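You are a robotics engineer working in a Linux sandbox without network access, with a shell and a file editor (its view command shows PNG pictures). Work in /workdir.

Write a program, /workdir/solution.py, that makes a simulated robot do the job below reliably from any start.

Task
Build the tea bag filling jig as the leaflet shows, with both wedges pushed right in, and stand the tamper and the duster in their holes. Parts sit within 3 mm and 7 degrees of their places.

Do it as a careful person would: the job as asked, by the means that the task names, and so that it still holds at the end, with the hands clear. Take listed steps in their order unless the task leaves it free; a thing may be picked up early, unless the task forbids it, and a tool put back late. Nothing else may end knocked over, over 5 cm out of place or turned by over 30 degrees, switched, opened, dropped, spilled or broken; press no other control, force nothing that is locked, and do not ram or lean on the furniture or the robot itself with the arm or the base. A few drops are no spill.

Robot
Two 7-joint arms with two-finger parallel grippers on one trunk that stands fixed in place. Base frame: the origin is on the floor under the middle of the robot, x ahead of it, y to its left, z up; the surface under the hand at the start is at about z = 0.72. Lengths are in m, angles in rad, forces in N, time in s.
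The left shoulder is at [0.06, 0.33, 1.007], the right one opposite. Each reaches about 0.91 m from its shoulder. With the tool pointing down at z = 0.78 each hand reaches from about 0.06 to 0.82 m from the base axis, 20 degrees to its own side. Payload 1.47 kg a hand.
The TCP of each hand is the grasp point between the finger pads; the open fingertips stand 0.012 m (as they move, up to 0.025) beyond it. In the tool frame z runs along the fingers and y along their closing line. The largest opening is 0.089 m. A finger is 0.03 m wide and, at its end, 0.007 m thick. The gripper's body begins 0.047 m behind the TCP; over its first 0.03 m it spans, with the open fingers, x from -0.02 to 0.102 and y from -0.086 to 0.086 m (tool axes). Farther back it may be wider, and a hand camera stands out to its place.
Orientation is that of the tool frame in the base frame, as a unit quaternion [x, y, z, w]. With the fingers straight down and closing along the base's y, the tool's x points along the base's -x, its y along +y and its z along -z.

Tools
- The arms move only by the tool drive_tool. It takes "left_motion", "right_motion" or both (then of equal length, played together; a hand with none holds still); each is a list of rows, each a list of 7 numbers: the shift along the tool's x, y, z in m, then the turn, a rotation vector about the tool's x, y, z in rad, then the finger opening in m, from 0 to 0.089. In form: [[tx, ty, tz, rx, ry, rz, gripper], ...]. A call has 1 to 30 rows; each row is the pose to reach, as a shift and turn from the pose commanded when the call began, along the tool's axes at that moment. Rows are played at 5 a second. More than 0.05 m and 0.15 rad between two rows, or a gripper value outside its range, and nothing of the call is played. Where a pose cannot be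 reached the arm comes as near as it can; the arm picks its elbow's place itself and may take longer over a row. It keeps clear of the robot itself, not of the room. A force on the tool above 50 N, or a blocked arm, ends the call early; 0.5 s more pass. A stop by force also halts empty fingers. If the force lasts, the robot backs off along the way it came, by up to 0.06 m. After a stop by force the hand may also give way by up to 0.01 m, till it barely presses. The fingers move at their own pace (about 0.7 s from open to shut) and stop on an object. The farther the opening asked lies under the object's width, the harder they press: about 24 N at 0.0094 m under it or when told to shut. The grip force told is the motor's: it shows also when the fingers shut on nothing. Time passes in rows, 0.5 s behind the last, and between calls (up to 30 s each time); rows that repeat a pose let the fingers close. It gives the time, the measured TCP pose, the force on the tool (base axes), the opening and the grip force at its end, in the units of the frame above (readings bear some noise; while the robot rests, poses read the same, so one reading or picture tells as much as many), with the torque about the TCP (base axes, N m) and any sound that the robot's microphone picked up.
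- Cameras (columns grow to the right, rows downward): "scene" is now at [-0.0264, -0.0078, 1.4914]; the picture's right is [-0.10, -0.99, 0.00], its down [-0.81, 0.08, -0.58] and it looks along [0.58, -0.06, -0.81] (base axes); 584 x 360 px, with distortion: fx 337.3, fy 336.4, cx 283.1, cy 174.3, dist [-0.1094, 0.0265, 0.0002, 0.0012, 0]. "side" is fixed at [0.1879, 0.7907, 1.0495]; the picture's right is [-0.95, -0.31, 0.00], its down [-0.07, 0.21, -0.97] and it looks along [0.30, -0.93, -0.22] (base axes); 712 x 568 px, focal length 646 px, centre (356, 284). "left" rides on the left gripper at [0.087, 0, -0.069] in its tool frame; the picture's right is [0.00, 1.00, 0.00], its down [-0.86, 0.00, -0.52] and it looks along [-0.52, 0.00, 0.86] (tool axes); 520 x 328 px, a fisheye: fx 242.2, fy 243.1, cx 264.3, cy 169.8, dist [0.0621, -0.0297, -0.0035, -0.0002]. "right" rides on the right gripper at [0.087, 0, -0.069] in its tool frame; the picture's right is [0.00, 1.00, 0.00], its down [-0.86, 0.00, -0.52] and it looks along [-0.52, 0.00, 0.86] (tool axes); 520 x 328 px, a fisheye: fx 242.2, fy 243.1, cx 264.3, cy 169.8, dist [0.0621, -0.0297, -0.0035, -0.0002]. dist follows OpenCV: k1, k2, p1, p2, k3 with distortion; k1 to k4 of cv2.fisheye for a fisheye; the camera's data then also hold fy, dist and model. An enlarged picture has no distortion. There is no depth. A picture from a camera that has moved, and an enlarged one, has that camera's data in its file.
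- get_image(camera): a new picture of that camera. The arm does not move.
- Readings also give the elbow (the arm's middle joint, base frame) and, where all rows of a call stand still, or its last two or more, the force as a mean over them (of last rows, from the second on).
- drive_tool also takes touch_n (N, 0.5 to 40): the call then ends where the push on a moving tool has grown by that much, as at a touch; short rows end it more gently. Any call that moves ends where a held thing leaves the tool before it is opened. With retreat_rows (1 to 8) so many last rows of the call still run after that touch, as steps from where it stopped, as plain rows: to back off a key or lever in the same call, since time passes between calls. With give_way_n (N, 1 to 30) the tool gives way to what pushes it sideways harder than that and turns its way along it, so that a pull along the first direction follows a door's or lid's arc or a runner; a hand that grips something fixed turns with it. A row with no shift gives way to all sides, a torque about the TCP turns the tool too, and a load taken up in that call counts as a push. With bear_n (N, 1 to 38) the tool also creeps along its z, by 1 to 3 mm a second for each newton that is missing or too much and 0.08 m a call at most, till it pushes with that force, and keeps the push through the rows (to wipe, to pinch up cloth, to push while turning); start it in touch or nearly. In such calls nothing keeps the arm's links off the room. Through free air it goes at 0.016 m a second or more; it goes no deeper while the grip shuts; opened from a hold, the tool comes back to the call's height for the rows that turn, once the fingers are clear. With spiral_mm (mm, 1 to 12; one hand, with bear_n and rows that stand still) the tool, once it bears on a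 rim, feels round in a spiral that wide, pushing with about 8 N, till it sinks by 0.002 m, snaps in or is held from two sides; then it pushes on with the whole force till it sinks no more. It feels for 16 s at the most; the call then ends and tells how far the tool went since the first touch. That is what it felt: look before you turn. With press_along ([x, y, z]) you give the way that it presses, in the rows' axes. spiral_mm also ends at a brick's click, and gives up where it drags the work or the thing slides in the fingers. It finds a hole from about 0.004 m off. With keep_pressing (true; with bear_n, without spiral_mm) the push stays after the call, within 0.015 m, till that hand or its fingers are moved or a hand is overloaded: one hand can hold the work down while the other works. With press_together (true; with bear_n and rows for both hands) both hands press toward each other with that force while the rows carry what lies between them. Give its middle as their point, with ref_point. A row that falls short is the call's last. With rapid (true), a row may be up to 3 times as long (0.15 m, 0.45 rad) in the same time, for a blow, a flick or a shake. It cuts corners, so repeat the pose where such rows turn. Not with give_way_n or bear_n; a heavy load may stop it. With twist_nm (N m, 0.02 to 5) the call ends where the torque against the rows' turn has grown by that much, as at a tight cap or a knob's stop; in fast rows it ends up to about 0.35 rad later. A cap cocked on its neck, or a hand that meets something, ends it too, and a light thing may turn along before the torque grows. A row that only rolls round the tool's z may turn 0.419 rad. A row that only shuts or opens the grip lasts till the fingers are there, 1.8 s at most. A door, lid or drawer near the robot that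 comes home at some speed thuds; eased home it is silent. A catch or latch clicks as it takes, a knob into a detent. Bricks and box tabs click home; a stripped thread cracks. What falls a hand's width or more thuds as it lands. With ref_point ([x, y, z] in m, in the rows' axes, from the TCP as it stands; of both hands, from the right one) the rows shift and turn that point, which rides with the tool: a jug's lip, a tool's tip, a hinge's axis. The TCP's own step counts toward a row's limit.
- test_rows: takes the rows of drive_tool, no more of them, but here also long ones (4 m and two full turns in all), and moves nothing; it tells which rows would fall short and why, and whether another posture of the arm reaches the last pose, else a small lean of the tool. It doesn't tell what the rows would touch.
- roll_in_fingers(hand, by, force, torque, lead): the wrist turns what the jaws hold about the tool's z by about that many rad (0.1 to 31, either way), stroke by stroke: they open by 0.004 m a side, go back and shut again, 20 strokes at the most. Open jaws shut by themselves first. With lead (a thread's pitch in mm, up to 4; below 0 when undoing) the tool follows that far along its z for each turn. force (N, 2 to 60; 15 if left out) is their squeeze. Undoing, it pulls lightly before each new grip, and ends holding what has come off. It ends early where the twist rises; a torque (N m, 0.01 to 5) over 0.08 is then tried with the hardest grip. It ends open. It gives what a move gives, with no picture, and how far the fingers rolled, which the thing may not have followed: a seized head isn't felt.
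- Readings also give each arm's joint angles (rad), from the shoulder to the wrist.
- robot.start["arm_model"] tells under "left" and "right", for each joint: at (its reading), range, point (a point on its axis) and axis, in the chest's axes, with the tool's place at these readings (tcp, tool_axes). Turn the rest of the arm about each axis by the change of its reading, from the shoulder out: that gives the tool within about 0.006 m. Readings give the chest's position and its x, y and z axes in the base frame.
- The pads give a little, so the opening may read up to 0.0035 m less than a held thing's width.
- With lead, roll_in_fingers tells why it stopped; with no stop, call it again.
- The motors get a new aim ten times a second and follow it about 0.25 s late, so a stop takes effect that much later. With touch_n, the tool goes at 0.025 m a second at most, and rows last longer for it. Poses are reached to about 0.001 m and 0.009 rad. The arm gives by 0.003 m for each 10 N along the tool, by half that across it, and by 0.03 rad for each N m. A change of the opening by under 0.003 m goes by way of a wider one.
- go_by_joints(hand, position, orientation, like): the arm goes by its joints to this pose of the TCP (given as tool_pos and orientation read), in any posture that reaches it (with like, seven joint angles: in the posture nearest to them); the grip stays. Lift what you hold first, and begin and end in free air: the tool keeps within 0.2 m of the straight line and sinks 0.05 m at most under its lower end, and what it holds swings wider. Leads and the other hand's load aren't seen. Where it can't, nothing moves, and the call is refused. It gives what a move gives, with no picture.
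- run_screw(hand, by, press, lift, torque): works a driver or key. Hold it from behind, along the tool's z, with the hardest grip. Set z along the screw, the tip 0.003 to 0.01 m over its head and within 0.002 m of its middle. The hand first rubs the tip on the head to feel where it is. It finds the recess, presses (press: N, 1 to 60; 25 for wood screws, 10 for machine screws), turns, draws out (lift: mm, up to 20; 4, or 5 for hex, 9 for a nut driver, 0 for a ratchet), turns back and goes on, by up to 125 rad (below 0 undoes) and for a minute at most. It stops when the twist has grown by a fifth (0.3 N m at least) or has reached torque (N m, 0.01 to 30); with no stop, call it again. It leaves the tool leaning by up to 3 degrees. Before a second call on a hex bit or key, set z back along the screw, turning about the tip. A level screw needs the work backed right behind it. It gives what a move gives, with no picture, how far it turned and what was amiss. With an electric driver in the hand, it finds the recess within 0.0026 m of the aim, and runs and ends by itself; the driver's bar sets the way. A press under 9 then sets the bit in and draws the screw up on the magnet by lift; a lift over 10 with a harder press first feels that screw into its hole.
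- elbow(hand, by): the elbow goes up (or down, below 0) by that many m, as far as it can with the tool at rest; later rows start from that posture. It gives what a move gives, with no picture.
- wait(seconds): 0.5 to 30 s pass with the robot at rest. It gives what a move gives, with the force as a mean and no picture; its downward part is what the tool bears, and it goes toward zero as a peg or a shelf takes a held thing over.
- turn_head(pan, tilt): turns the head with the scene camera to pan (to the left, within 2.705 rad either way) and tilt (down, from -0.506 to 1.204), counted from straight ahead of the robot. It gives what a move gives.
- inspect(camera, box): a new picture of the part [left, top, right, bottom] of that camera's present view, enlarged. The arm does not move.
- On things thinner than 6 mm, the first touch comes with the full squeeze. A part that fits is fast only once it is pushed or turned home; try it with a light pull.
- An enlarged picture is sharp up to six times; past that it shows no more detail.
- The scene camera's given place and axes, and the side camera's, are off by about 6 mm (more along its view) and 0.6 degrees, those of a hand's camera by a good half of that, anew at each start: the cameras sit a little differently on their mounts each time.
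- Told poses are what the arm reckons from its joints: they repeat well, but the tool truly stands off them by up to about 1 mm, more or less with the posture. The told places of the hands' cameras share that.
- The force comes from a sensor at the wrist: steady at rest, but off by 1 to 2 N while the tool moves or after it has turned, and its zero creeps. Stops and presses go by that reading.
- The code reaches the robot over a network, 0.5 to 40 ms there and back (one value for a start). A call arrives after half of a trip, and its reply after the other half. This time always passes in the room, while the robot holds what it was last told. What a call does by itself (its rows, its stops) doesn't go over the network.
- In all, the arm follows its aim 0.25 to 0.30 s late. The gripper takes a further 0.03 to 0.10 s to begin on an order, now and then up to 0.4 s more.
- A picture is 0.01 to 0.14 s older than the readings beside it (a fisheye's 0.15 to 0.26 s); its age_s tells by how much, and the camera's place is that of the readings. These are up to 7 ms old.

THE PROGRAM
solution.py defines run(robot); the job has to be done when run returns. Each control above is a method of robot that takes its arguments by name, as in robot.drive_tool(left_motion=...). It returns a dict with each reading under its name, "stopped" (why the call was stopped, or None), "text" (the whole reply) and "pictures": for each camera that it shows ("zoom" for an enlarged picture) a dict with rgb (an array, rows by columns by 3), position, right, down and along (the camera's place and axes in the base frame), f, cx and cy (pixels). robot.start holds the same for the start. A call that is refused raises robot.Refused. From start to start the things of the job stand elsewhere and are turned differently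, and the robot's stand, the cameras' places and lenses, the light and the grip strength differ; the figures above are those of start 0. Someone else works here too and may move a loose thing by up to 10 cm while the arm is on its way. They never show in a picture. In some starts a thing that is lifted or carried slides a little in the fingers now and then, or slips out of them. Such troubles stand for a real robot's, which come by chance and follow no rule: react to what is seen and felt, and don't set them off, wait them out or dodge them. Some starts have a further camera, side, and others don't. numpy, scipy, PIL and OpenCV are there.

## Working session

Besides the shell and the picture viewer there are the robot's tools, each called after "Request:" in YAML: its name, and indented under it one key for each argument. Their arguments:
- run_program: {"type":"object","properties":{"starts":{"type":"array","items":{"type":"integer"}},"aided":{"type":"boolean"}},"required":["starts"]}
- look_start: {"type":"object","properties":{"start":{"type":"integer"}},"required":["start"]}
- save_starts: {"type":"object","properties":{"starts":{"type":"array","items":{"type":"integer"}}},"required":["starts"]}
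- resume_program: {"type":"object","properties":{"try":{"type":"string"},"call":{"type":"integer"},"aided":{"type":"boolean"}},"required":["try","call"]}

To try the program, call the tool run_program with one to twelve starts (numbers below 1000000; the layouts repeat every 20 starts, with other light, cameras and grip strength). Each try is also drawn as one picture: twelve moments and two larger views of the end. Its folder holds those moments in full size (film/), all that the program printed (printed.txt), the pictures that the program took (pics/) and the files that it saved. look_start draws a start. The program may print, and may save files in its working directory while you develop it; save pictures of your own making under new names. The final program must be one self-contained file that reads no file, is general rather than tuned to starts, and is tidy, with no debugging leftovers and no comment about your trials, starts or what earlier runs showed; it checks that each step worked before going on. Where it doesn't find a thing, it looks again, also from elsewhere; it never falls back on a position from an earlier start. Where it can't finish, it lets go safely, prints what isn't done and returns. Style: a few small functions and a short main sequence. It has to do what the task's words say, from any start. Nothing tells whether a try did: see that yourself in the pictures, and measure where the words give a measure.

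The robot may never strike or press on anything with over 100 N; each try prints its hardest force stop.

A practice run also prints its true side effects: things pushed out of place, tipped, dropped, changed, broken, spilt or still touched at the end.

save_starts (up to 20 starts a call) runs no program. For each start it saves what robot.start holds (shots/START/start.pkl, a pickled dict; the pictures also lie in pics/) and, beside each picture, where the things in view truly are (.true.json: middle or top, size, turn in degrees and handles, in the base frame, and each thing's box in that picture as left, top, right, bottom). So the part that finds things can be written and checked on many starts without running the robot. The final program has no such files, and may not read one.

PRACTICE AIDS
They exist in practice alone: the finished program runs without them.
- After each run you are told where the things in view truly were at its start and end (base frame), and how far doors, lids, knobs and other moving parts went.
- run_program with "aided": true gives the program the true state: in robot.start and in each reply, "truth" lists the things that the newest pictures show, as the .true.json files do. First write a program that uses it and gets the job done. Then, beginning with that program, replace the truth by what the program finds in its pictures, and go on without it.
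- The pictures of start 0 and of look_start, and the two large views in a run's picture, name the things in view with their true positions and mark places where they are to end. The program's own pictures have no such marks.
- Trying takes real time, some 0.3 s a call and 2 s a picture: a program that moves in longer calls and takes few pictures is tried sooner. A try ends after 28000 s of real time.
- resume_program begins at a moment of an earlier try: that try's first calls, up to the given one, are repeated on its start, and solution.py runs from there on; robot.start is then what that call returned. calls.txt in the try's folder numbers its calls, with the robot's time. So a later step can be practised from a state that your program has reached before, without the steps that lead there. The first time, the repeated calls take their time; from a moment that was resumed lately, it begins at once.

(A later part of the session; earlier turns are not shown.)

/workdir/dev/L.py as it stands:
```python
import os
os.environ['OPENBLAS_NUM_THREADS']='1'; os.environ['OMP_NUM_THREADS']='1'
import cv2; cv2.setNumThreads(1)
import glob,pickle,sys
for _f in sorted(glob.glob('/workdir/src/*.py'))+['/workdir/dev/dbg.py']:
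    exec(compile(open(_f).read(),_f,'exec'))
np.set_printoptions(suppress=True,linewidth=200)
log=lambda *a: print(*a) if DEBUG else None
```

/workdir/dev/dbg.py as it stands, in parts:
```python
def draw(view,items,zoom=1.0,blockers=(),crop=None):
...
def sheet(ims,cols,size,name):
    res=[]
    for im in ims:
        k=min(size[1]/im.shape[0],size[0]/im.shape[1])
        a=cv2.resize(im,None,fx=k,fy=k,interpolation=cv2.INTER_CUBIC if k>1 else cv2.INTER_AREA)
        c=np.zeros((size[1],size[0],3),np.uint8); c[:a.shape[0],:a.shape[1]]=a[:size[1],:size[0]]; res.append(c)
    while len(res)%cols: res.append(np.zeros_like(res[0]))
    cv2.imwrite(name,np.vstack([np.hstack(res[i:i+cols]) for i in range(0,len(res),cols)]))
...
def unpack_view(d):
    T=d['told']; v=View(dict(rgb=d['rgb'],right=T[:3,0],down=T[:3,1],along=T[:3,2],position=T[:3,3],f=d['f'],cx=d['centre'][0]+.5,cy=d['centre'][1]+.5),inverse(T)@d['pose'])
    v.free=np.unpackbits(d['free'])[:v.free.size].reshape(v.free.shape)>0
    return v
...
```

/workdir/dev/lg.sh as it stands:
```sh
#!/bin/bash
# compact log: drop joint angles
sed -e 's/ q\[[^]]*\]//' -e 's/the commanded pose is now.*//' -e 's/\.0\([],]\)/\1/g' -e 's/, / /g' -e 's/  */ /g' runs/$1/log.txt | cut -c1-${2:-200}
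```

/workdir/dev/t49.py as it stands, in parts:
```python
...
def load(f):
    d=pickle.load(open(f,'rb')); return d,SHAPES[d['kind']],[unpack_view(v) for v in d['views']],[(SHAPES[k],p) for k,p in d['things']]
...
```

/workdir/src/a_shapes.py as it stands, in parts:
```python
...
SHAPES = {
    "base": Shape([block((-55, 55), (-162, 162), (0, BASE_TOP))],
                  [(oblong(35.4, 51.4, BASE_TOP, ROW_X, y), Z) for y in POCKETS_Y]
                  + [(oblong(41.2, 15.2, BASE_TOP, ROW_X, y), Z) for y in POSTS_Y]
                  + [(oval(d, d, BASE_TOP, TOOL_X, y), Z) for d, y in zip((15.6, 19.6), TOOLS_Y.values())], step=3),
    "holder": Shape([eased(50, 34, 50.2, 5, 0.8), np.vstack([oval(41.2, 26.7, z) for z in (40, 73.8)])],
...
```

Request:
run_program:
  starts: [120,121,122,123,124,125,126,136]

```text
start 120: the program ran to its end; ended at 815 s after 514 calls; force stops 0; side effects: none; picture: runs/031_start120/film.png
truly, at the start (base frame, m): jig base middle [0.59, -0.115, 0.732], turned -90.0 degrees; bag holder middle [0.378, -0.13, 0.757], turned 71.0 degrees; bag holder middle [0.468, -0.508, 0.757], turned 53.0 degrees; bag holder middle [0.48, -0.412, 0.757], turned 1.0 degrees; bag holder middle [0.411, -0.39, 0.757], turned -128.0 degrees; upright middle [0.555, -0.452, 0.783], turned -43.0 degrees; upright middle [0.56, -0.361, 0.783], turned -163.0 degrees; funnel bar middle [0.46, -0.14, 0.726], turned -93.0 degrees; locking wedge middle [0.368, -0.038, 0.729], turned -65.0 degrees; locking wedge middle [0.372, 0.143, 0.729], turned 78.0 degrees; leaf funnel middle [0.436, 0.147, 0.757], turned -40.0 degrees; leaf funnel middle [0.629, 0.268, 0.761], turned -86.0 degrees; leaf funnel middle [0.598, 0.138,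 0.757], turned 79.0 degrees; leaf funnel middle [0.425, 0.27, 0.757], turned -105.0 degrees; leaf tamper middle [0.632, -0.445, 0.771], turned -90.0 degrees; leaf duster middle [0.632, -0.5, 0.772], turned -90.0 degrees
truly, at the end (base frame, m): jig base middle [0.59, -0.115, 0.732], turned -90.0 degrees; bag holder middle [0.61, -0.207, 0.765], turned 90.0 degrees; bag holder middle [0.611, -0.146, 0.765], turned 90.0 degrees; bag holder middle [0.611, -0.084, 0.765], turned 90.0 degrees; bag holder middle [0.61, -0.022, 0.765], turned -90.0 degrees; upright middle [0.61, 0.025, 0.791], turned 90.0 degrees; upright middle [0.61, -0.255, 0.791], turned -90.0 degrees; funnel bar middle [0.611, -0.115, 0.83], turned -90.0 degrees; locking wedge middle [0.611, -0.261, 0.845], turned -90.0 degrees; locking wedge middle [0.61, 0.031, 0.845], turned 90.0 degrees; leaf funnel middle [0.611, -0.145, 0.83], turned -70.0 degrees; leaf funnel middle [0.611, -0.084, 0.83], turned -120.0 degrees; leaf funnel middle [0.611, -0.207, 0.83], turned 95.0 degrees; leaf funnel middle [0.611, -0.022, 0.83], turned -135.0 degrees; leaf tamper middle [0.555, -0.065, 0.775], turned -45.0 degrees; leaf duster middle [0.556, -0.165, 0.776], turned -61.0 degrees
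The jig is built.

start 121: the program ran to its end; ended at 895 s after 537 calls; force stops 0; side effects: none; picture: runs/031_start121/film.png
truly, at the start (base frame, m): jig base middle [0.59, -0.115, 0.732], turned -90.0 degrees; bag holder middle [0.536, -0.408, 0.757], turned -1.0 degrees; bag holder middle [0.424, -0.454, 0.757], turned 93.0 degrees; bag holder middle [0.409, -0.114, 0.757], turned 93.0 degrees; bag holder middle [0.523, -0.479, 0.757], turned -123.0 degrees; upright middle [0.438, -0.356, 0.783], turned 117.0 degrees; upright middle [0.387, -0.269, 0.783], turned -163.0 degrees; funnel bar middle [0.481, -0.129, 0.726], turned -92.0 degrees; locking wedge middle [0.416, 0.158, 0.729], turned 177.0 degrees; locking wedge middle [0.431, 0.26, 0.729], turned -24.0 degrees; leaf funnel middle [0.613, 0.096, 0.757], turned -66.0 degrees; leaf funnel middle [0.522, 0.107, 0.757], turned 163.0 degrees; leaf funnel middle [0.397, 0.021, 0.757], turned -156.0 degrees; leaf funnel middle [0.6, 0.309, 0.757], turned 172.0 degrees; leaf tamper middle [0.619, -0.463, 0.771], turned -90.0 degrees; leaf duster middle [0.619, -0.518, 0.772], turned -90.0 degrees
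truly, at the end (base frame, m): jig base middle [0.59, -0.115, 0.732], turned -90.0 degrees; bag holder middle [0.61, -0.084, 0.765], turned 90.0 degrees; bag holder middle [0.61, -0.022, 0.765], turned -90.0 degrees; bag holder middle [0.61, -0.146, 0.765], turned 90.0 degrees; bag holder middle [0.61, -0.208, 0.765], turned -90.0 degrees; upright middle [0.61, -0.255, 0.791], turned 90.0 degrees; upright middle [0.61, 0.025, 0.791], turned -90.0 degrees; funnel bar middle [0.611, -0.115, 0.83], turned -90.0 degrees; locking wedge middle [0.611, -0.261, 0.845], turned -90.0 degrees; locking wedge middle [0.611, 0.031, 0.845], turned 90.0 degrees; leaf funnel middle [0.611, -0.022, 0.83], turned -96.0 degrees; leaf funnel middle [0.611, -0.208, 0.83], turned 133.0 degrees; leaf funnel middle [0.611, -0.146, 0.83], turned -137.0 degrees; leaf funnel middle [0.611, -0.084, 0.83], turned 126.0 degrees; leaf tamper middle [0.556, -0.065, 0.775], turned -46.0 degrees; leaf duster middle [0.556, -0.165, 0.776], turned -46.0 degrees
Setback: the fingers did not close on the funnel.
The jig is built.

start 122: the program ran to its end; ended at 976 s after 577 calls; force stops 0; side effects: none; picture: runs/031_start122/film.png
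truly, at the start (base frame, m): jig base middle [0.59, -0.015, 0.732], turned -90.0 degrees; bag holder middle [0.498, -0.25, 0.757], turned 171.0 degrees; bag holder middle [0.411, -0.21, 0.757], turned -118.0 degrees; bag holder middle [0.456, -0.408, 0.757], turned -146.0 degrees; bag holder middle [0.535, -0.436, 0.757], turned 134.0 degrees; upright middle [0.488, -0.317, 0.783], turned 21.0 degrees; upright middle [0.443, -0.326, 0.783], turned -174.0 degrees; funnel bar middle [0.49, 0.007, 0.726], turned 90.0 degrees; locking wedge middle [0.453, 0.248, 0.729], turned 82.0 degrees; locking wedge middle [0.388, 0.285, 0.729], turned 58.0 degrees; leaf funnel middle [0.566, 0.188, 0.757], turned 91.0 degrees; leaf funnel middle [0.407, 0.136, 0.757], turned -124.0 degrees; leaf funnel middle [0.41, 0.403, 0.757], turned -95.0 degrees; leaf funnel middle [0.604, 0.379, 0.757], turned -169.0 degrees; leaf tamper middle [0.609, -0.369, 0.771], turned -90.0 degrees; leaf duster middle [0.609, -0.424, 0.772], turned -90.0 degrees
truly, at the end (base frame, m): jig base middle [0.59, -0.015, 0.732], turned -90.0 degrees; bag holder middle [0.611, 0.078, 0.765], turned 90.0 degrees; bag holder middle [0.61, -0.108, 0.765], turned -90.0 degrees; bag holder middle [0.61, -0.045, 0.765], turned -90.0 degrees; bag holder middle [0.611, 0.016, 0.765], turned 90.0 degrees; upright middle [0.61, -0.155, 0.791], turned 90.0 degrees; upright middle [0.61, 0.125, 0.791], turned -90.0 degrees; funnel bar middle [0.61, -0.015, 0.83], turned 90.0 degrees; locking wedge middle [0.61, -0.161, 0.845], turned -90.0 degrees; locking wedge middle [0.611, 0.131, 0.845], turned 90.0 degrees; leaf funnel middle [0.611, -0.108, 0.83], turned 110.0 degrees; leaf funnel middle [0.61, 0.016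, 0.83], turned -113.0 degrees; leaf funnel middle [0.611, -0.047, 0.83], turned -137.0 degrees; leaf funnel middle [0.61, 0.078, 0.83], turned 156.0 degrees; leaf tamper middle [0.555, 0.035, 0.775], turned -46.0 degrees; leaf duster middle [0.555, -0.065, 0.776], turned -31.0 degrees
Setback: the funnel is not where it was.
The jig is built.

start 123: the program ran to its end; ended at 824 s after 509 calls; force stops 0; side effects: none; picture: runs/031_start123/film.png
truly, at the start (base frame, m): jig base middle [0.59, -0.115, 0.732], turned -90.0 degrees; bag holder middle [0.391, -0.246, 0.757], turned -99.0 degrees; bag holder middle [0.404, -0.326, 0.757], turned -5.0 degrees; bag holder middle [0.496, -0.516, 0.757], turned 34.0 degrees; bag holder middle [0.553, -0.41, 0.757], turned -25.0 degrees; upright middle [0.396, -0.09, 0.783], turned -165.0 degrees; upright middle [0.461, -0.437, 0.783], turned 15.0 degrees; funnel bar middle [0.486, -0.178, 0.726], turned -91.0 degrees; locking wedge middle [0.408, 0.065, 0.729], turned 38.0 degrees; locking wedge middle [0.417, 0.2, 0.729], turned -145.0 degrees; leaf funnel middle [0.505, 0.225, 0.757], turned -8.0 degrees; leaf funnel middle [0.491, 0.132, 0.757], turned -27.0 degrees; leaf funnel middle [0.413, 0.301, 0.757], turned -95.0 degrees; leaf funnel middle [0.605, 0.099, 0.761], turned -88.0 degrees; leaf tamper middle [0.632, -0.445, 0.771], turned -90.0 degrees; leaf duster middle [0.632, -0.5, 0.772], turned -90.0 degrees
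truly, at the end (base frame, m): jig base middle [0.59, -0.115, 0.732], turned -90.0 degrees; bag holder middle [0.61, -0.208, 0.765], turned -90.0 degrees; bag holder middle [0.61, -0.084, 0.765], turned 90.0 degrees; bag holder middle [0.61, -0.021, 0.765], turned 90.0 degrees; bag holder middle [0.61, -0.145, 0.765], turned 90.0 degrees; upright middle [0.61, 0.025, 0.791], turned -90.0 degrees; upright middle [0.61, -0.255, 0.791], turned 90.0 degrees; funnel bar middle [0.611, -0.115, 0.83], turned -90.0 degrees; locking wedge middle [0.611, -0.261, 0.845], turned -90.0 degrees; locking wedge middle [0.611, 0.031, 0.845], turned 90.0 degrees; leaf funnel middle [0.612, -0.146, 0.83], turned -3.0 degrees; leaf funnel middle [0.611, -0.209, 0.83], turned -58.0 degrees; leaf funnel middle [0.611, -0.022, 0.83], turned -125.0 degrees; leaf funnel middle [0.611, -0.083, 0.83], turned -88.0 degrees; leaf tamper middle [0.555, -0.065, 0.775], turned -45.0 degrees; leaf duster middle [0.556, -0.166, 0.776], turned -59.0 degrees
The jig is built.

start 124: the program ran to its end; ended at 830 s after 497 calls; force stops 0; side effects: none; picture: runs/031_start124/film.png
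truly, at the start (base frame, m): jig base middle [0.54, -0.165, 0.732], turned -90.0 degrees; bag holder middle [0.364, -0.487, 0.757], turned -31.0 degrees; bag holder middle [0.4, -0.404, 0.757], turned 148.0 degrees; bag holder middle [0.334, -0.394, 0.757], turned -82.0 degrees; bag holder middle [0.365, -0.568, 0.757], turned 101.0 degrees; upright middle [0.484, -0.52, 0.783], turned -2.0 degrees; upright middle [0.486, -0.582, 0.783], turned -179.0 degrees; funnel bar middle [0.376, -0.169, 0.726], turned -98.0 degrees; locking wedge middle [0.401, 0.167, 0.729], turned -160.0 degrees; locking wedge middle [0.352, 0.229, 0.729], turned -120.0 degrees; leaf funnel middle [0.487, 0.186, 0.761], turned -88.0 degrees; leaf funnel middle [0.561, 0.226, 0.757], turned -135.0 degrees; leaf funnel middle [0.411, 0.077, 0.757], turned 147.0 degrees; leaf funnel middle [0.507, 0.046, 0.757], turned -163.0 degrees; leaf tamper middle [0.557, -0.489, 0.771], turned -94.0 degrees; leaf duster middle [0.554, -0.544, 0.772], turned -94.0 degrees
truly, at the end (base frame, m): jig base middle [0.54, -0.165, 0.732], turned -90.0 degrees; bag holder middle [0.561, -0.134, 0.765], turned 90.0 degrees; bag holder middle [0.56, -0.258, 0.765], turned 90.0 degrees; bag holder middle [0.56, -0.072, 0.765], turned -90.0 degrees; bag holder middle [0.56, -0.196, 0.765], turned 90.0 degrees; upright middle [0.56, -0.305, 0.791], turned 90.0 degrees; upright middle [0.56, -0.025, 0.791], turned -90.0 degrees; funnel bar middle [0.559, -0.165, 0.83], turned -90.0 degrees; locking wedge middle [0.56, -0.019, 0.845], turned 90.0 degrees; locking wedge middle [0.56, -0.311, 0.845], turned -90.0 degrees; leaf funnel middle [0.56, -0.072, 0.83], turned -106.0 degrees; leaf funnel middle [0.559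, -0.134, 0.83], turned -165.0 degrees; leaf funnel middle [0.56, -0.196, 0.83], turned 120.0 degrees; leaf funnel middle [0.56, -0.258, 0.83], turned -176.0 degrees; leaf tamper middle [0.505, -0.115, 0.775], turned -43.0 degrees; leaf duster middle [0.506, -0.215, 0.776], turned -46.0 degrees
The jig is built.

start 125: the program ran to its end; ended at 790 s after 486 calls; force stops 0; side effects: none; picture: runs/031_start125/film.png
truly, at the start (base frame, m): jig base middle [0.64, -0.115, 0.732], turned -90.0 degrees; bag holder middle [0.448, -0.252, 0.757], turned -16.0 degrees; bag holder middle [0.441, -0.343, 0.757], turned -88.0 degrees; bag holder middle [0.53, -0.5, 0.757], turned -173.0 degrees; bag holder middle [0.515, -0.388, 0.757], turned 170.0 degrees; upright middle [0.458, -0.097, 0.783], turned -135.0 degrees; upright middle [0.448, -0.187, 0.783], turned -53.0 degrees; funnel bar middle [0.537, -0.138, 0.726], turned -90.0 degrees; locking wedge middle [0.453, 0.111, 0.729], turned 32.0 degrees; locking wedge middle [0.449, 0.166, 0.729], turned -62.0 degrees; leaf funnel middle [0.459, 0.281, 0.757], turned -43.0 degrees; leaf funnel middle [0.556, 0.276, 0.757], turned -66.0 degrees; leaf funnel middle [0.563, 0.163, 0.761], turned -93.0 degrees; leaf funnel middle [0.662, 0.127, 0.757], turned -152.0 degrees; leaf tamper middle [0.636, -0.435, 0.771], turned -107.0 degrees; leaf duster middle [0.62, -0.488, 0.772], turned -107.0 degrees
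truly, at the end (base frame, m): jig base middle [0.64, -0.115, 0.732], turned -90.0 degrees; bag holder middle [0.661, -0.022, 0.765], turned -90.0 degrees; bag holder middle [0.661, -0.208, 0.765], turned -90.0 degrees; bag holder middle [0.661, -0.146, 0.765], turned -90.0 degrees; bag holder middle [0.66, -0.084, 0.765], turned -90.0 degrees; upright middle [0.66, 0.025, 0.791], turned -90.0 degrees; upright middle [0.66, -0.255, 0.791], turned -90.0 degrees; funnel bar middle [0.661, -0.115, 0.83], turned -90.0 degrees; locking wedge middle [0.661, 0.031, 0.845], turned 90.0 degrees; locking wedge middle [0.661, -0.262, 0.845], turned -90.0 degrees; leaf funnel middle [0.662, -0.023, 0.83], turned -45.0 degrees; leaf funnel middle [0.661, -0.084, 0.83], turned -65.0 degrees; leaf funnel middle [0.661, -0.209, 0.83], turned -90.0 degrees; leaf funnel middle [0.662, -0.146, 0.83], turned -165.0 degrees; leaf tamper middle [0.605, -0.065, 0.775], turned -75.0 degrees; leaf duster middle [0.606, -0.165, 0.776], turned -76.0 degrees
The jig is built.

start 126: the program ran to its end; ended at 807 s after 503 calls; force stops 0; side effects: none; picture: runs/031_start126/film.png
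truly, at the start (base frame, m): jig base middle [0.64, -0.015, 0.732], turned -90.0 degrees; bag holder middle [0.504, -0.247, 0.757], turned -107.0 degrees; bag holder middle [0.503, -0.411, 0.757], turned 58.0 degrees; bag holder middle [0.426, -0.351, 0.757], turned -93.0 degrees; bag holder middle [0.443, -0.206, 0.757], turned -79.0 degrees; upright middle [0.519, -0.325, 0.783], turned -49.0 degrees; upright middle [0.581, -0.386, 0.783], turned 114.0 degrees; funnel bar middle [0.533, -0.019, 0.726], turned -93.0 degrees; locking wedge middle [0.432, 0.142, 0.729], turned 70.0 degrees; locking wedge middle [0.442, 0.355, 0.729], turned 98.0 degrees; leaf funnel middle [0.575, 0.353, 0.761], turned -86.0 degrees; leaf funnel middle [0.5, 0.214, 0.757], turned -120.0 degrees; leaf funnel middle [0.445, 0.016, 0.757], turned 144.0 degrees; leaf funnel middle [0.664, 0.275, 0.761], turned -86.0 degrees; leaf tamper middle [0.664, -0.341, 0.771], turned -97.0 degrees; leaf duster middle [0.657, -0.396, 0.772], turned -97.0 degrees
truly, at the end (base frame, m): jig base middle [0.64, -0.015, 0.732], turned -90.0 degrees; bag holder middle [0.66, -0.046, 0.765], turned -90.0 degrees; bag holder middle [0.66, 0.079, 0.765], turned -90.0 degrees; bag holder middle [0.66, 0.016, 0.765], turned -90.0 degrees; bag holder middle [0.66, -0.108, 0.765], turned -89.0 degrees; upright middle [0.66, 0.125, 0.791], turned 90.0 degrees; upright middle [0.66, -0.155, 0.791], turned 90.0 degrees; funnel bar middle [0.661, -0.015, 0.83], turned -90.0 degrees; locking wedge middle [0.661, -0.162, 0.845], turned -90.0 degrees; locking wedge middle [0.661, 0.131, 0.845], turned 90.0 degrees; leaf funnel middle [0.661, 0.078, 0.83], turned -105.0 degrees; leaf funnel middle [0.662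, 0.016, 0.83], turned -135.0 degrees; leaf funnel middle [0.661, -0.108, 0.83], turned 127.0 degrees; leaf funnel middle [0.661, -0.046, 0.83], turned -105.0 degrees; leaf tamper middle [0.606, 0.036, 0.775], turned -32.0 degrees; leaf duster middle [0.606, -0.066, 0.776], turned -59.0 degrees
The jig is built.

start 136: the program ran to its end; ended at 1732 s after 871 calls; force stops 0; side effects: tf funnel2 on the floor; picture: runs/031_start136/film.png
truly, at the start (base frame, m): jig base middle [0.64, -0.165, 0.732], turned -90.0 degrees; bag holder middle [0.453, -0.323, 0.757], turned 162.0 degrees; bag holder middle [0.481, -0.538, 0.757], turned 140.0 degrees; bag holder middle [0.547, -0.429, 0.757], turned -136.0 degrees; bag holder middle [0.574, -0.568, 0.757], turned -15.0 degrees; upright middle [0.582, -0.517, 0.783], turned -106.0 degrees; upright middle [0.477, -0.393, 0.783], turned -23.0 degrees; funnel bar middle [0.531, -0.151, 0.726], turned 89.0 degrees; locking wedge middle [0.462, -0.04, 0.729], turned -145.0 degrees; locking wedge middle [0.465, 0.153, 0.729], turned -93.0 degrees; leaf funnel middle [0.548, 0.22, 0.757], turned 140.0 degrees; leaf funnel middle [0.666, 0.236, 0.757], turned -45.0 degrees; leaf funnel middle [0.537, 0.125, 0.757], turned -58.0 degrees; leaf funnel middle [0.64, 0.037, 0.757], turned -88.0 degrees; leaf tamper middle [0.664, -0.478, 0.771], turned -88.0 degrees; leaf duster middle [0.665, -0.533, 0.772], turned -88.0 degrees
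truly, at the end (base frame, m): jig base middle [0.64, -0.165, 0.732], turned -90.0 degrees; bag holder middle [0.659, -0.196, 0.765], turned -90.0 degrees; bag holder middle [0.66, -0.258, 0.765], turned 90.0 degrees; bag holder middle [0.66, -0.134, 0.765], turned -90.0 degrees; bag holder middle [0.66, -0.072, 0.765], turned 90.0 degrees; upright middle [0.66, -0.305, 0.791], turned -90.0 degrees; upright middle [0.66, -0.025, 0.792], turned 90.0 degrees; funnel bar middle [0.66, -0.165, 0.83], turned 90.0 degrees; locking wedge middle [0.661, -0.311, 0.845], turned -90.0 degrees; locking wedge middle [0.66, -0.018, 0.845], turned 90.0 degrees; leaf funnel middle [0.661, -0.196, 0.831], turned 155.0 degrees; leaf funnel middle [0.66, -0.133, 0.831], turned -60.0 degrees; leaf funnel middle [0.453, 0.577, 0.018], turned -176.0 degrees; leaf funnel middle [0.66, -0.258, 0.83], turned -87.0 degrees; leaf tamper middle [0.664, -0.478, 0.771], turned -88.0 degrees; leaf duster middle [0.665, -0.533, 0.772], turned -88.0 degrees
Setback: the left hand was stopped on its way (stopped in row 2 (left hand): the force on the tool changed by as much as was asked; the commanded pose now lies on the row's line, as far along as the tool got).
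Setback: no loose funnel is to be seen.
Setback: no loose funnel is to be seen.
Setback: no loose funnel is to be seen.
Not done: funnel to be set in, tamper to be set in, duster to be set in.
```

```bash
cd /workdir; dev/lg.sh 031_start136 190 > /tmp/l.txt; n=$(grep -n "SETBACK" /tmp/l.txt | head -1 | cut -d: -f1); m=$(head -$n /tmp/l.txt | grep -n "^PLAN" | tail -1 | cut -d: -f1); sed -n "${m},$((n+22))p" /tmp/l.txt | cut -c1-175; grep -n "SETBACK\|^ base\|^PLAN funnel" /tmp/l.txt | cut -c1-150; ls runs/031_start136 | grep "^[svk]" | tail -22 | tr '\n' ' '
```

```text
PLAN wedge wedge left 3.59 [-175.1 316.7 -0. ] [-1.000e-02 -1.000e-02 -9.313e+01] [-170. 130. 0.] [ 0. 0. -179.99]
 #255 443s l drive [0 0 0 0 0 0 34] -> [260.1 379.6 1060.2] F[0 0.1 -0.5] g33.7 
 #256 445s r go_by -> [259.1 -440.2 1059.2] F[0.3 0.5 0.3] g24.1 
 #257 448s l go_by -> [464.7 158.1 842.6] F[0.1 0.3 -0.2] g33.7 
 #258 448s l drive [-6.8 0 18.8 0 0 -0 34] -> [464.2 158.2 822.4] F[-0.2 0.3 -0.7] g33.7 
pick wedge left moved [-7.3 -5.5 -1. ] [-0.02 0.14 -6.06] 0.87 0.89
 #261 454s l drive [-31 4.6 64.5 -36.5 -4.3 102.5 34] {'touch_n': 5} -> [459.7 165.3 751] F[0.1 -0.1 -0.2] g33.7 
 #262 455s l drive [0 0 0 0 0 0 6] -> [459.8 165.3 751.3] F[0.1 -0.1 0.5] g18.2 
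 #263 456s l drive [27 -0.1 -75.3 0 0 0 6] -> [460.1 166.2 830.9] F[-0.3 0 -0.3] g18.2 
 #264 458s l go_by -> [475.3 -35.3 822.1] F[-0.5 0.1 -0.2] g18.2 
 #265 460s l drive [-13.7 0 37.6 -0 0 0 6] {'touch_n': 8} -> [476.1 -35.7 801.1] F[0.1 -0.1 -0.3] g18.2 stopped in row 2 (left hand): the force on the tool changed by as much 
SETBACK the left hand was stopped on its way (stopped in row 2 (left hand): the force on the tool changed by as much as was asked; the commanded pose now lies on the row's lin
 #266 462s l go_by -> [474.4 -30.5 783] F[0.1 -0.1 -0.3] g18.2 
 held [ 0.6 -0.2 0.4] [-0. 0.27 0.04] 0.56 0.76
 #269 465s l drive [-14.2 0.4 35.6 1.3 -3.5 -4.9 6] {'touch_n': 3} -> [473.8 -29.2 756.8] F[0.2 0.4 -0.1] g18.2 stopped in row 2 (left hand): the force on the tool changed by 
 #270 467s l drive [0 0 0 0 0 0 28] -> [474.7 -29.4 756.5] F[0.5 0.1 -0.1] g28.1 
 #271 468s l drive [27.3 0.1 -75.2 -0 0 -0 28] -> [474.3 -29.3 837.1] F[0 0.2 -0.5] g28.1 
 #272 470s l drive [34.1 0.2 -94 -0 0 -0 28] -> [473.8 -29.1 936.1] F[0.1 0.2 -0.8] g28.1 
 #273 472s l go_by -> [259.8 380.5 1059.1] F[0.6 -0.3 -0.6] g28.1 
 #274 474s l drive [0 0 0 0 0 0 89] -> [260.2 380.5 1060.6] F[0.6 0.1 -0.4] g88.8 
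 #275 476s r drive [0 0 0 0 0 0 89] -> [259.7 -439.9 1059.3] F[0.1 0.1 -0.4] g88.8 
 #279 479s l go_by -> [451 25.6 1050.6] F[0.2 0.5 -0.2] g88.8 
 #282 482s l go_by -> [559.5 -27.3 1050.3] F[0.3 -0.2 -0.2] g88.8 
 #285 488s l go_by -> [639.4 -17.5 940.1] F[0.2 0 0] g88.8 
 #288 490s l go_by -> [539.1 115.5 1050.7] F[0.2 0.4 -0.3] g88.8 
 #291 495s l go_by -> [259.8 379.8 1060.6] F[0.5 0.2 -0.3] g88.8 
 #292 498s r go_by -> [466.9 -320.4 1049.9] F[-0.1 0.5 -0.5] g88.8 
 #295 501s r go_by -> [559.2 -303.3 1050.1] F[-0.8 0.6 -0.5] g88.8 
 #298 504s r go_by -> [638.4 -57.1 955] F[-0.1 -0.3 0] g88.8 
 #301 509s r go_by -> [639.3 -272.5 955.4] F[0.3 0.4 0.1] g88.8 
 #304 512s r go_by -> [538.9 -446.3 1050.6] F[0 0.5 -0.4] g88.8 
 base 0.79 [ 0.1 -0.2 0. ] [ 0. -0.01 -0.02]
 stock bar True 0.89 1.73 [0.1 0.3 0. ] [ 0.22 0.02 -0.01]
 stock tool rack False 0.92 1.77 [-0.3 0. 0.3] [0.13 0. 0.1 ]
288:SETBACK the left hand was stopped on its way (stopped in row 2 (left hand): the force on the tool changed by as much as was asked; the commanded p
308: base 0.79 [ 0.1 -0.2 0. ] [ 0. -0.01 -0.02]
374: base 0.84 [ 0.1 -0. -0.1] [-0. -0.02 0.03]
438: base 0.84 [-0.1 0.1 0.2] [-0.01 -0.01 -0.03]
559:PLAN funnel funnel right 0.67 [-9.000e-01 2.021e+02 -1.000e-01] [ 0.3 0.94 -74.48] [ 20. -93. 72.] [ 0. 0. -75.]
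587:PLAN funnel funnel right 1.2 [-92.3 384.9 -0.5] [ -0.85 0.21 -89.81] [ 20. -31. 72.] [ 0. 0. -75.]
615:PLAN funnel funnel left 0.97 [2.510e+01 4.003e+02 3.000e-01] [ 0.33 0.45 135.03] [20. 31. 72.] [ 0. 0. 120.]
642:SETBACK no loose funnel is to be seen
656: base 0.8 [-0.2 -0.3 0.1] [ 0.01 -0.01 0.02]
720: base 0.85 [ 0.2 0.2 -0.2] [-0.01 -0.01 0. ]
784: base 0.85 [-0.1 -0. 0.1] [-0. -0.01 -0.02]
837:SETBACK no loose funnel is to be seen
849: base 0.85 [ 0.1 0. -0. ] [-0.01 -0.01 0.01]
913: base 0.8 [-0.1 -0.1 0.1] [ 0.01 -0.01 0.01]
977: base 0.84 [ 0.2 0.1 -0.1] [ 0. -0.01 0.01]
1042: base 0.8 [ 0.1 0.2 -0.2] [ 0. -0.01 0.02]
1095:SETBACK no loose funnel is to be seen
1107: base 0.84 [-0.2 -0.2 0.3] [-0. -0. -0.04]
1171: base 0.8 [-0.1 -0. 0.1] [-0.01 -0.01 -0.01]
1236: base 0.79 [ 0.2 0.2 -0.2] [ 0. -0.01 0.07]
1300: base 0.85 [-0.1 -0.2 0.1] [ 0.01 -0.01 -0.03]
s437_funnel.pkl s463_funnel.pkl s489_funnel.pkl s514_funnel.pkl s612_funnel.pkl s741_funnel.pkl solution.py v039.pkl v306.pkl v338.pkl v370.pkl v548.pkl v580.pkl v612.pkl v644.pkl v676.pkl v708.pkl v741.pkl v773.pkl v805.pkl v838.pkl v870.pkl 
```

View /workdir/runs/031_start136/film.png

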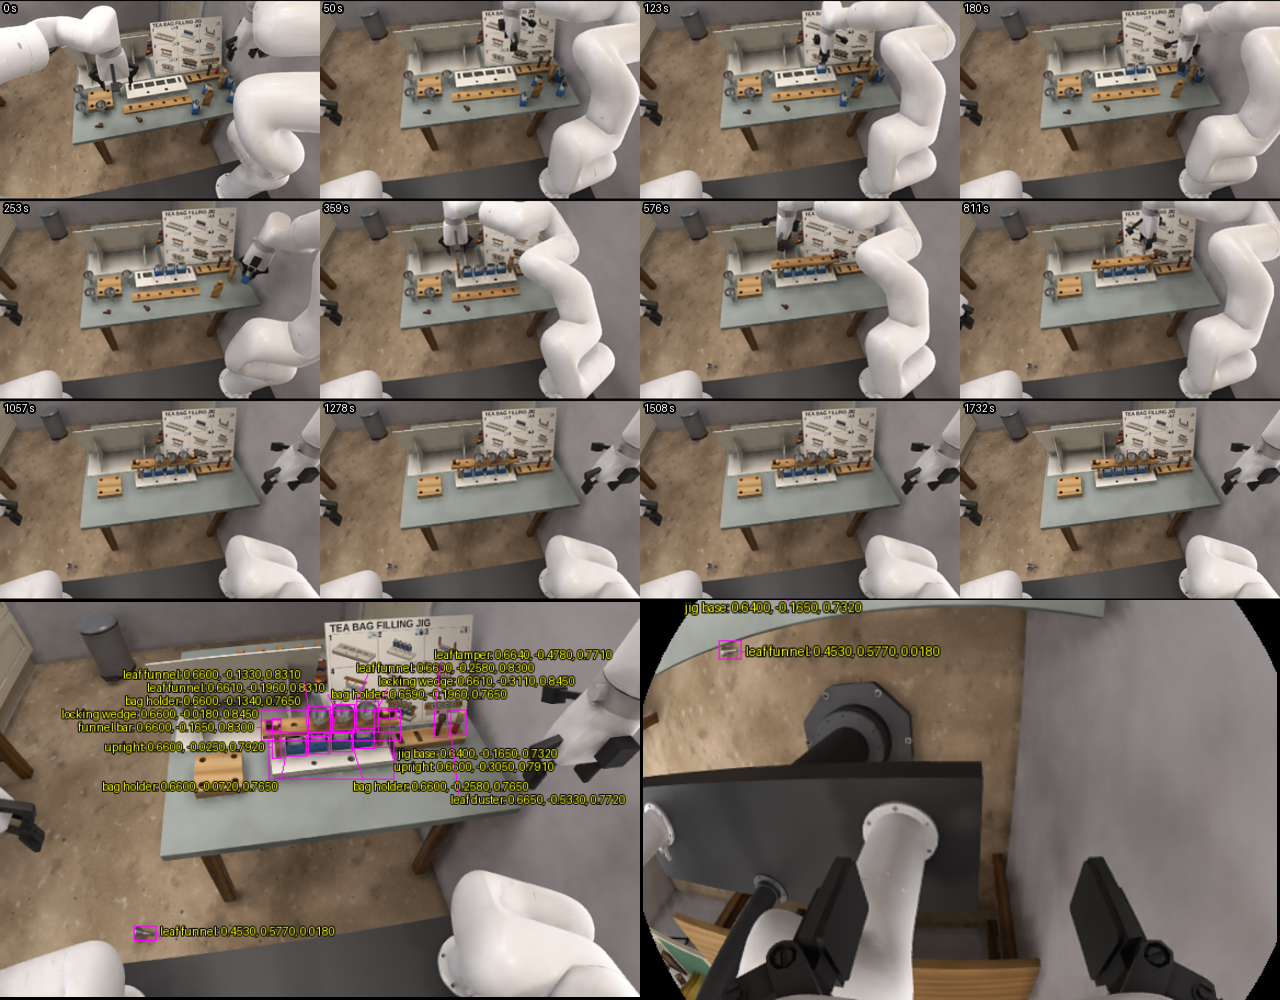

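```bash
cd /workdir; ls runs/031_start136 | grep "^k" | grep -n wedge | tr '\n' ' '; ls runs/031_start136/pics | sed -n '1,400p' | awk -F_ '$1>=240 && $1<=285' | grep png | tr '\n' ' '; grep -n "sound\|thud" runs/031_start136/log.txt runs/031_start136/calls.txt | head; sed -n 255,275p runs/031_start136/calls.txt | cut -c1-220; cat dev/ov.py | head -30; dev/lg.sh 031_start136 200 | grep -n "wedge" | sed -n 1,30p | cut -c1-160
```

```text
31:k031_pick_wedge.pkl 32:k032_held_wedge.pkl 33:k033_held_wedge.pkl 34:k034_held_wedge.pkl 35:k035_seated_wedge.pkl 36:k036_pick_wedge.pkl 37:k037_held_wedge.pkl 38:k038_pick_wedge.pkl 39:k039_held_wedge.pkl 40:k040_held_wedge.pkl 41:k041_held_wedge.pkl 42:k042_seated_wedge.pkl 43:k043_seated_wedge.pkl 44:k044_seated_wedge.pkl 245_zoom.png 246_zoom.png 249_zoom.png 250_zoom.png 257_zoom.png 258_zoom.png 263_zoom.png 270_zoom.png 271_zoom.png 274_zoom.png 275_zoom.png 281_zoom.png 282_zoom.png 255 442.7 s drive_tool
256 445.0 s go_by_joints
257 447.5 s go_by_joints
258 448.3 s drive_tool
259 449.3 s wait
260 449.3 s inspect
261 453.5 s drive_tool
262 455.0 s drive_tool
263 456.4 s drive_tool
264 458.2 s go_by_joints
265 460.1 s drive_tool
266 461.9 s go_by_joints
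267 462.9 s wait
268 462.9 s inspect
269 465.2 s drive_tool
270 466.6 s drive_tool
271 468.3 s drive_tool
272 469.9 s drive_tool
273 472.5 s go_by_joints
274 474.1 s drive_tool
275 475.6 s drive_tool
exec(open('/workdir/dev/L.py').read())
# usage: ov.py out files...   raw + overlay crops
ims=[]
for f in sys.argv[2:]:
    d=pickle.load(open(f,'rb')); bl=[(SHAPES[k],p) for k,p,*s in d['things'] if np.abs(p-d["pose"])[:3,3].max()>0.012 or k!=d["kind"]]
    for v in map(unpack_view,d['views']):
        sh=SHAPES[d['kind']]
        px=v.project(carry(d['pose'],sh.corners)); lo=np.maximum(px.min(0)-25,0).astype(int); hi=(px.max(0)+25).astype(int)
        z=max(1,min(4,480/(hi-lo).max()))
        im=draw(v,[(sh,d['pose'])],z,bl); m=cv2.resize((~v.free).astype(np.uint8),im.shape[1::-1],interpolation=cv2.INTER_NEAREST)>0
        im[m]=(im[m]*0.7+np.array([0,0,70])).astype(np.uint8)
        l,h=(lo*z).astype(int),(hi*z).astype(int)
        ims.append(im[l[1]:h[1],l[0]:h[0]])
sheet(ims,min(4,len(ims)),(400,420),'v/'+sys.argv[1]+'.png')
42: find wedge []
43: find wedge [1.64 1.61]
44: adopt wedge 1.64 10 [-175.1 316.7 -0. ] [-1.000e-02 -1.000e-02 -9.313e+01]
45: adopt wedge 1.61 10 [-177.2 124.4 -0. ] [-2.0000e-02 -1.0000e-02 -1.4439e+02]
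247:PLAN wedge wedge right 2.27 [-177.2 124.4 -0. ] [-2.0000e-02 -1.0000e-02 -1.4439e+02] [ 20. -145.5 115. ] [ 0. 0. -90.]
250:pick wedge right moved [ 0.2 -1.2 -1.5] [ 0.05 -0.05 -0.46] 0.85 1.0
277:PLAN wedge wedge left 3.59 [-175.1 316.7 -0. ] [-1.000e-02 -1.000e-02 -9.313e+01] [-170. 130. 0.] [ 0. 0. -179.99]
282:pick wedge left moved [-7.3 -5.5 -1. ] [-0.02 0.14 -6.06] 0.87 0.89
324: stock wedge False 0.7 1.38 [-2.2 0. -0.1] [-0.02 -0.16 0.55]
325: stock wedge True 0.75 1.24 [-1. -0.1 0.4] [ 0.01 -0.1 0.18]
389: stock wedge False 0.87 1.59 [-1.3 -0. 0. ] [-0.14 -0.3 0.3 ]
390: stock wedge True 0.79 1.32 [-0.3 0.1 -0. ] [-0.02 -0. 0.28]
453: stock wedge False 0.82 1.52 [ 0. 0.2 -0.3] [ 0.17 -0.21 -0.02]
454: stock wedge True 0.83 1.37 [-0.5 -0.2 0.4] [-0.01 -0.14 -0.23]
491:PLAN wedge wedge left 2.18 [-167.6 132.4 -0.3] [ -0.82 -0.32 -134.14] [ 20. 145.5 115. ] [ 0. 0. 90.]
495:pick wedge left moved [ 0.5 -0.4 -0.8] [-0.06 -0.27 0.08] 0.93 0.86
671: stock wedge True 0.84 1.54 [ 1.2 -0.5 -0.1] [-0.03 -0.01 -0.47]
672: stock wedge True 0.82 1.38 [-0.6 0.9 0.3] [ 0.03 -0.15 0.29]
735: stock wedge True 0.91 1.58 [-0. 0. -0.1] [ 0.04 0.08 -0.11]
736: stock wedge True 0.85 1.38 [-0.1 -0.3 -0.2] [0. 0.07 0.15]
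799: stock wedge True 0.87 1.54 [-0.3 -0. 0.4] [-0.19 -0.24 0.77]
800: stock wedge True 0.84 1.37 [-0.2 0.3 0.4] [-0.06 -0.16 0.25]
864: stock wedge True 0.91 1.56 [-0.1 0. -0. ] [ 0.1 0.02 -0.44]
865: stock wedge True 0.83 1.38 [ 0.1 -0.3 0.1] [ 0. -0.03 0.34]
928: stock wedge True 0.83 1.52 [ 0.6 -0.2 -0.4] [ 0.01 0.02 -0.45]
929: stock wedge True 0.79 1.38 [0.1 0.2 0.3] [ 0.14 -0.06 -0.2 ]
992: stock wedge True 0.85 1.51 [-0.5 0.2 0.4] [-0.14 -0.15 0.5 ]
993: stock wedge True 0.78 1.3 [ 0.2 0.1 -0.1] [-0.09 -0.06 0.28]
1057: stock wedge True 0.88 1.55 [-0. 0. 0.2] [0.08 0.07 0.32]
1058: stock wedge True 0.79 1.32 [ 0.2 -0.4 -0. ] [-0. -0.05 0.27]
```

```bash
cd /workdir; cat > dev/t63.py <<'E'
exec(open('/workdir/dev/L.py').read())
ims=[]
for f in sys.argv[2:]:
    d=pickle.load(open(f,'rb')); v=unpack_view(d['views'][0])
    z=500/max(v.size)
    ims.append(cv2.resize(v.rgb,None,fx=z,fy=z,interpolation=cv2.INTER_AREA))
    ims.append(draw(v,[(SHAPES[d['kind']],d['pose'])]+[(SHAPES[k],p) for k,p,*s in d['things'] if k=='funnel'],z,[]))
sheet(ims,2,(500,500),'v/'+sys.argv[1]+'.png')
E
python dev/t63.py a runs/031_start136/k036_pick_wedge.pkl runs/031_start136/k037_held_wedge.pkl; ls runs/031_start136/pics | grep -v zoom | head; ls runs/031_start136/pics | wc -l; sed -n 1,60p dev/dbg.py | grep -n "class Spy" -A28
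```

```text
000_left.json
000_left.png
000_right.json
000_right.png
000_scene.json
000_scene.png
000_side.json
000_side.png
576
43:class Spy:
44-    def __init__(s,robot): s._r=robot; s.start=robot.start; s.Refused=robot.Refused; s.n=0; s.last=robot.start
45-    def __getattr__(s,name):
46-        def f(**a):
47-            try: r=getattr(s._r,name)(**a)
48-            except s._r.Refused as e: log('   REFUSED',name,str(e)[:300]); raise
49-            s.n+=1; s.last=r
50-            h=a.get('hand') or ('left' if 'left_motion' in a else 'right' if 'right_motion' in a else None)
51-            if h:
52-                o={k:v for k,v in a.items() if k not in('hand','left_motion','right_motion','position','orientation','like')}
53-                row=np.round(np.array(a[h+'_motion'][-1])*1000,1).tolist() if name=='drive_tool' else ''
54-                log(f"   #{s.n} {r['clock']:.0f}s {h[0]} {name[:5]} {row} {o or ''} -> {np.round(np.array(r[h+'_tool_pos'])*1000,1).tolist()} F{np.round(r[h+'_wrist_force'],1).tolist()} g{r[h+'_finger_gap']*1000:.1f} q{np.round(r[h+'_joint angles'],2).tolist()} {(r['stopped'] or '')[:150]}")
55-            for k in ('sound','sounds'):
56-                if r.get(k): log('   SOUND',r[k])
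57-            return r
58-        return f
59-def load_data(i):
60-    d=pickle.load(open(f'/workdir/data/{i}.pkl','rb')); return d['jig'],[unpack_view(v) for v in d['views']]
```

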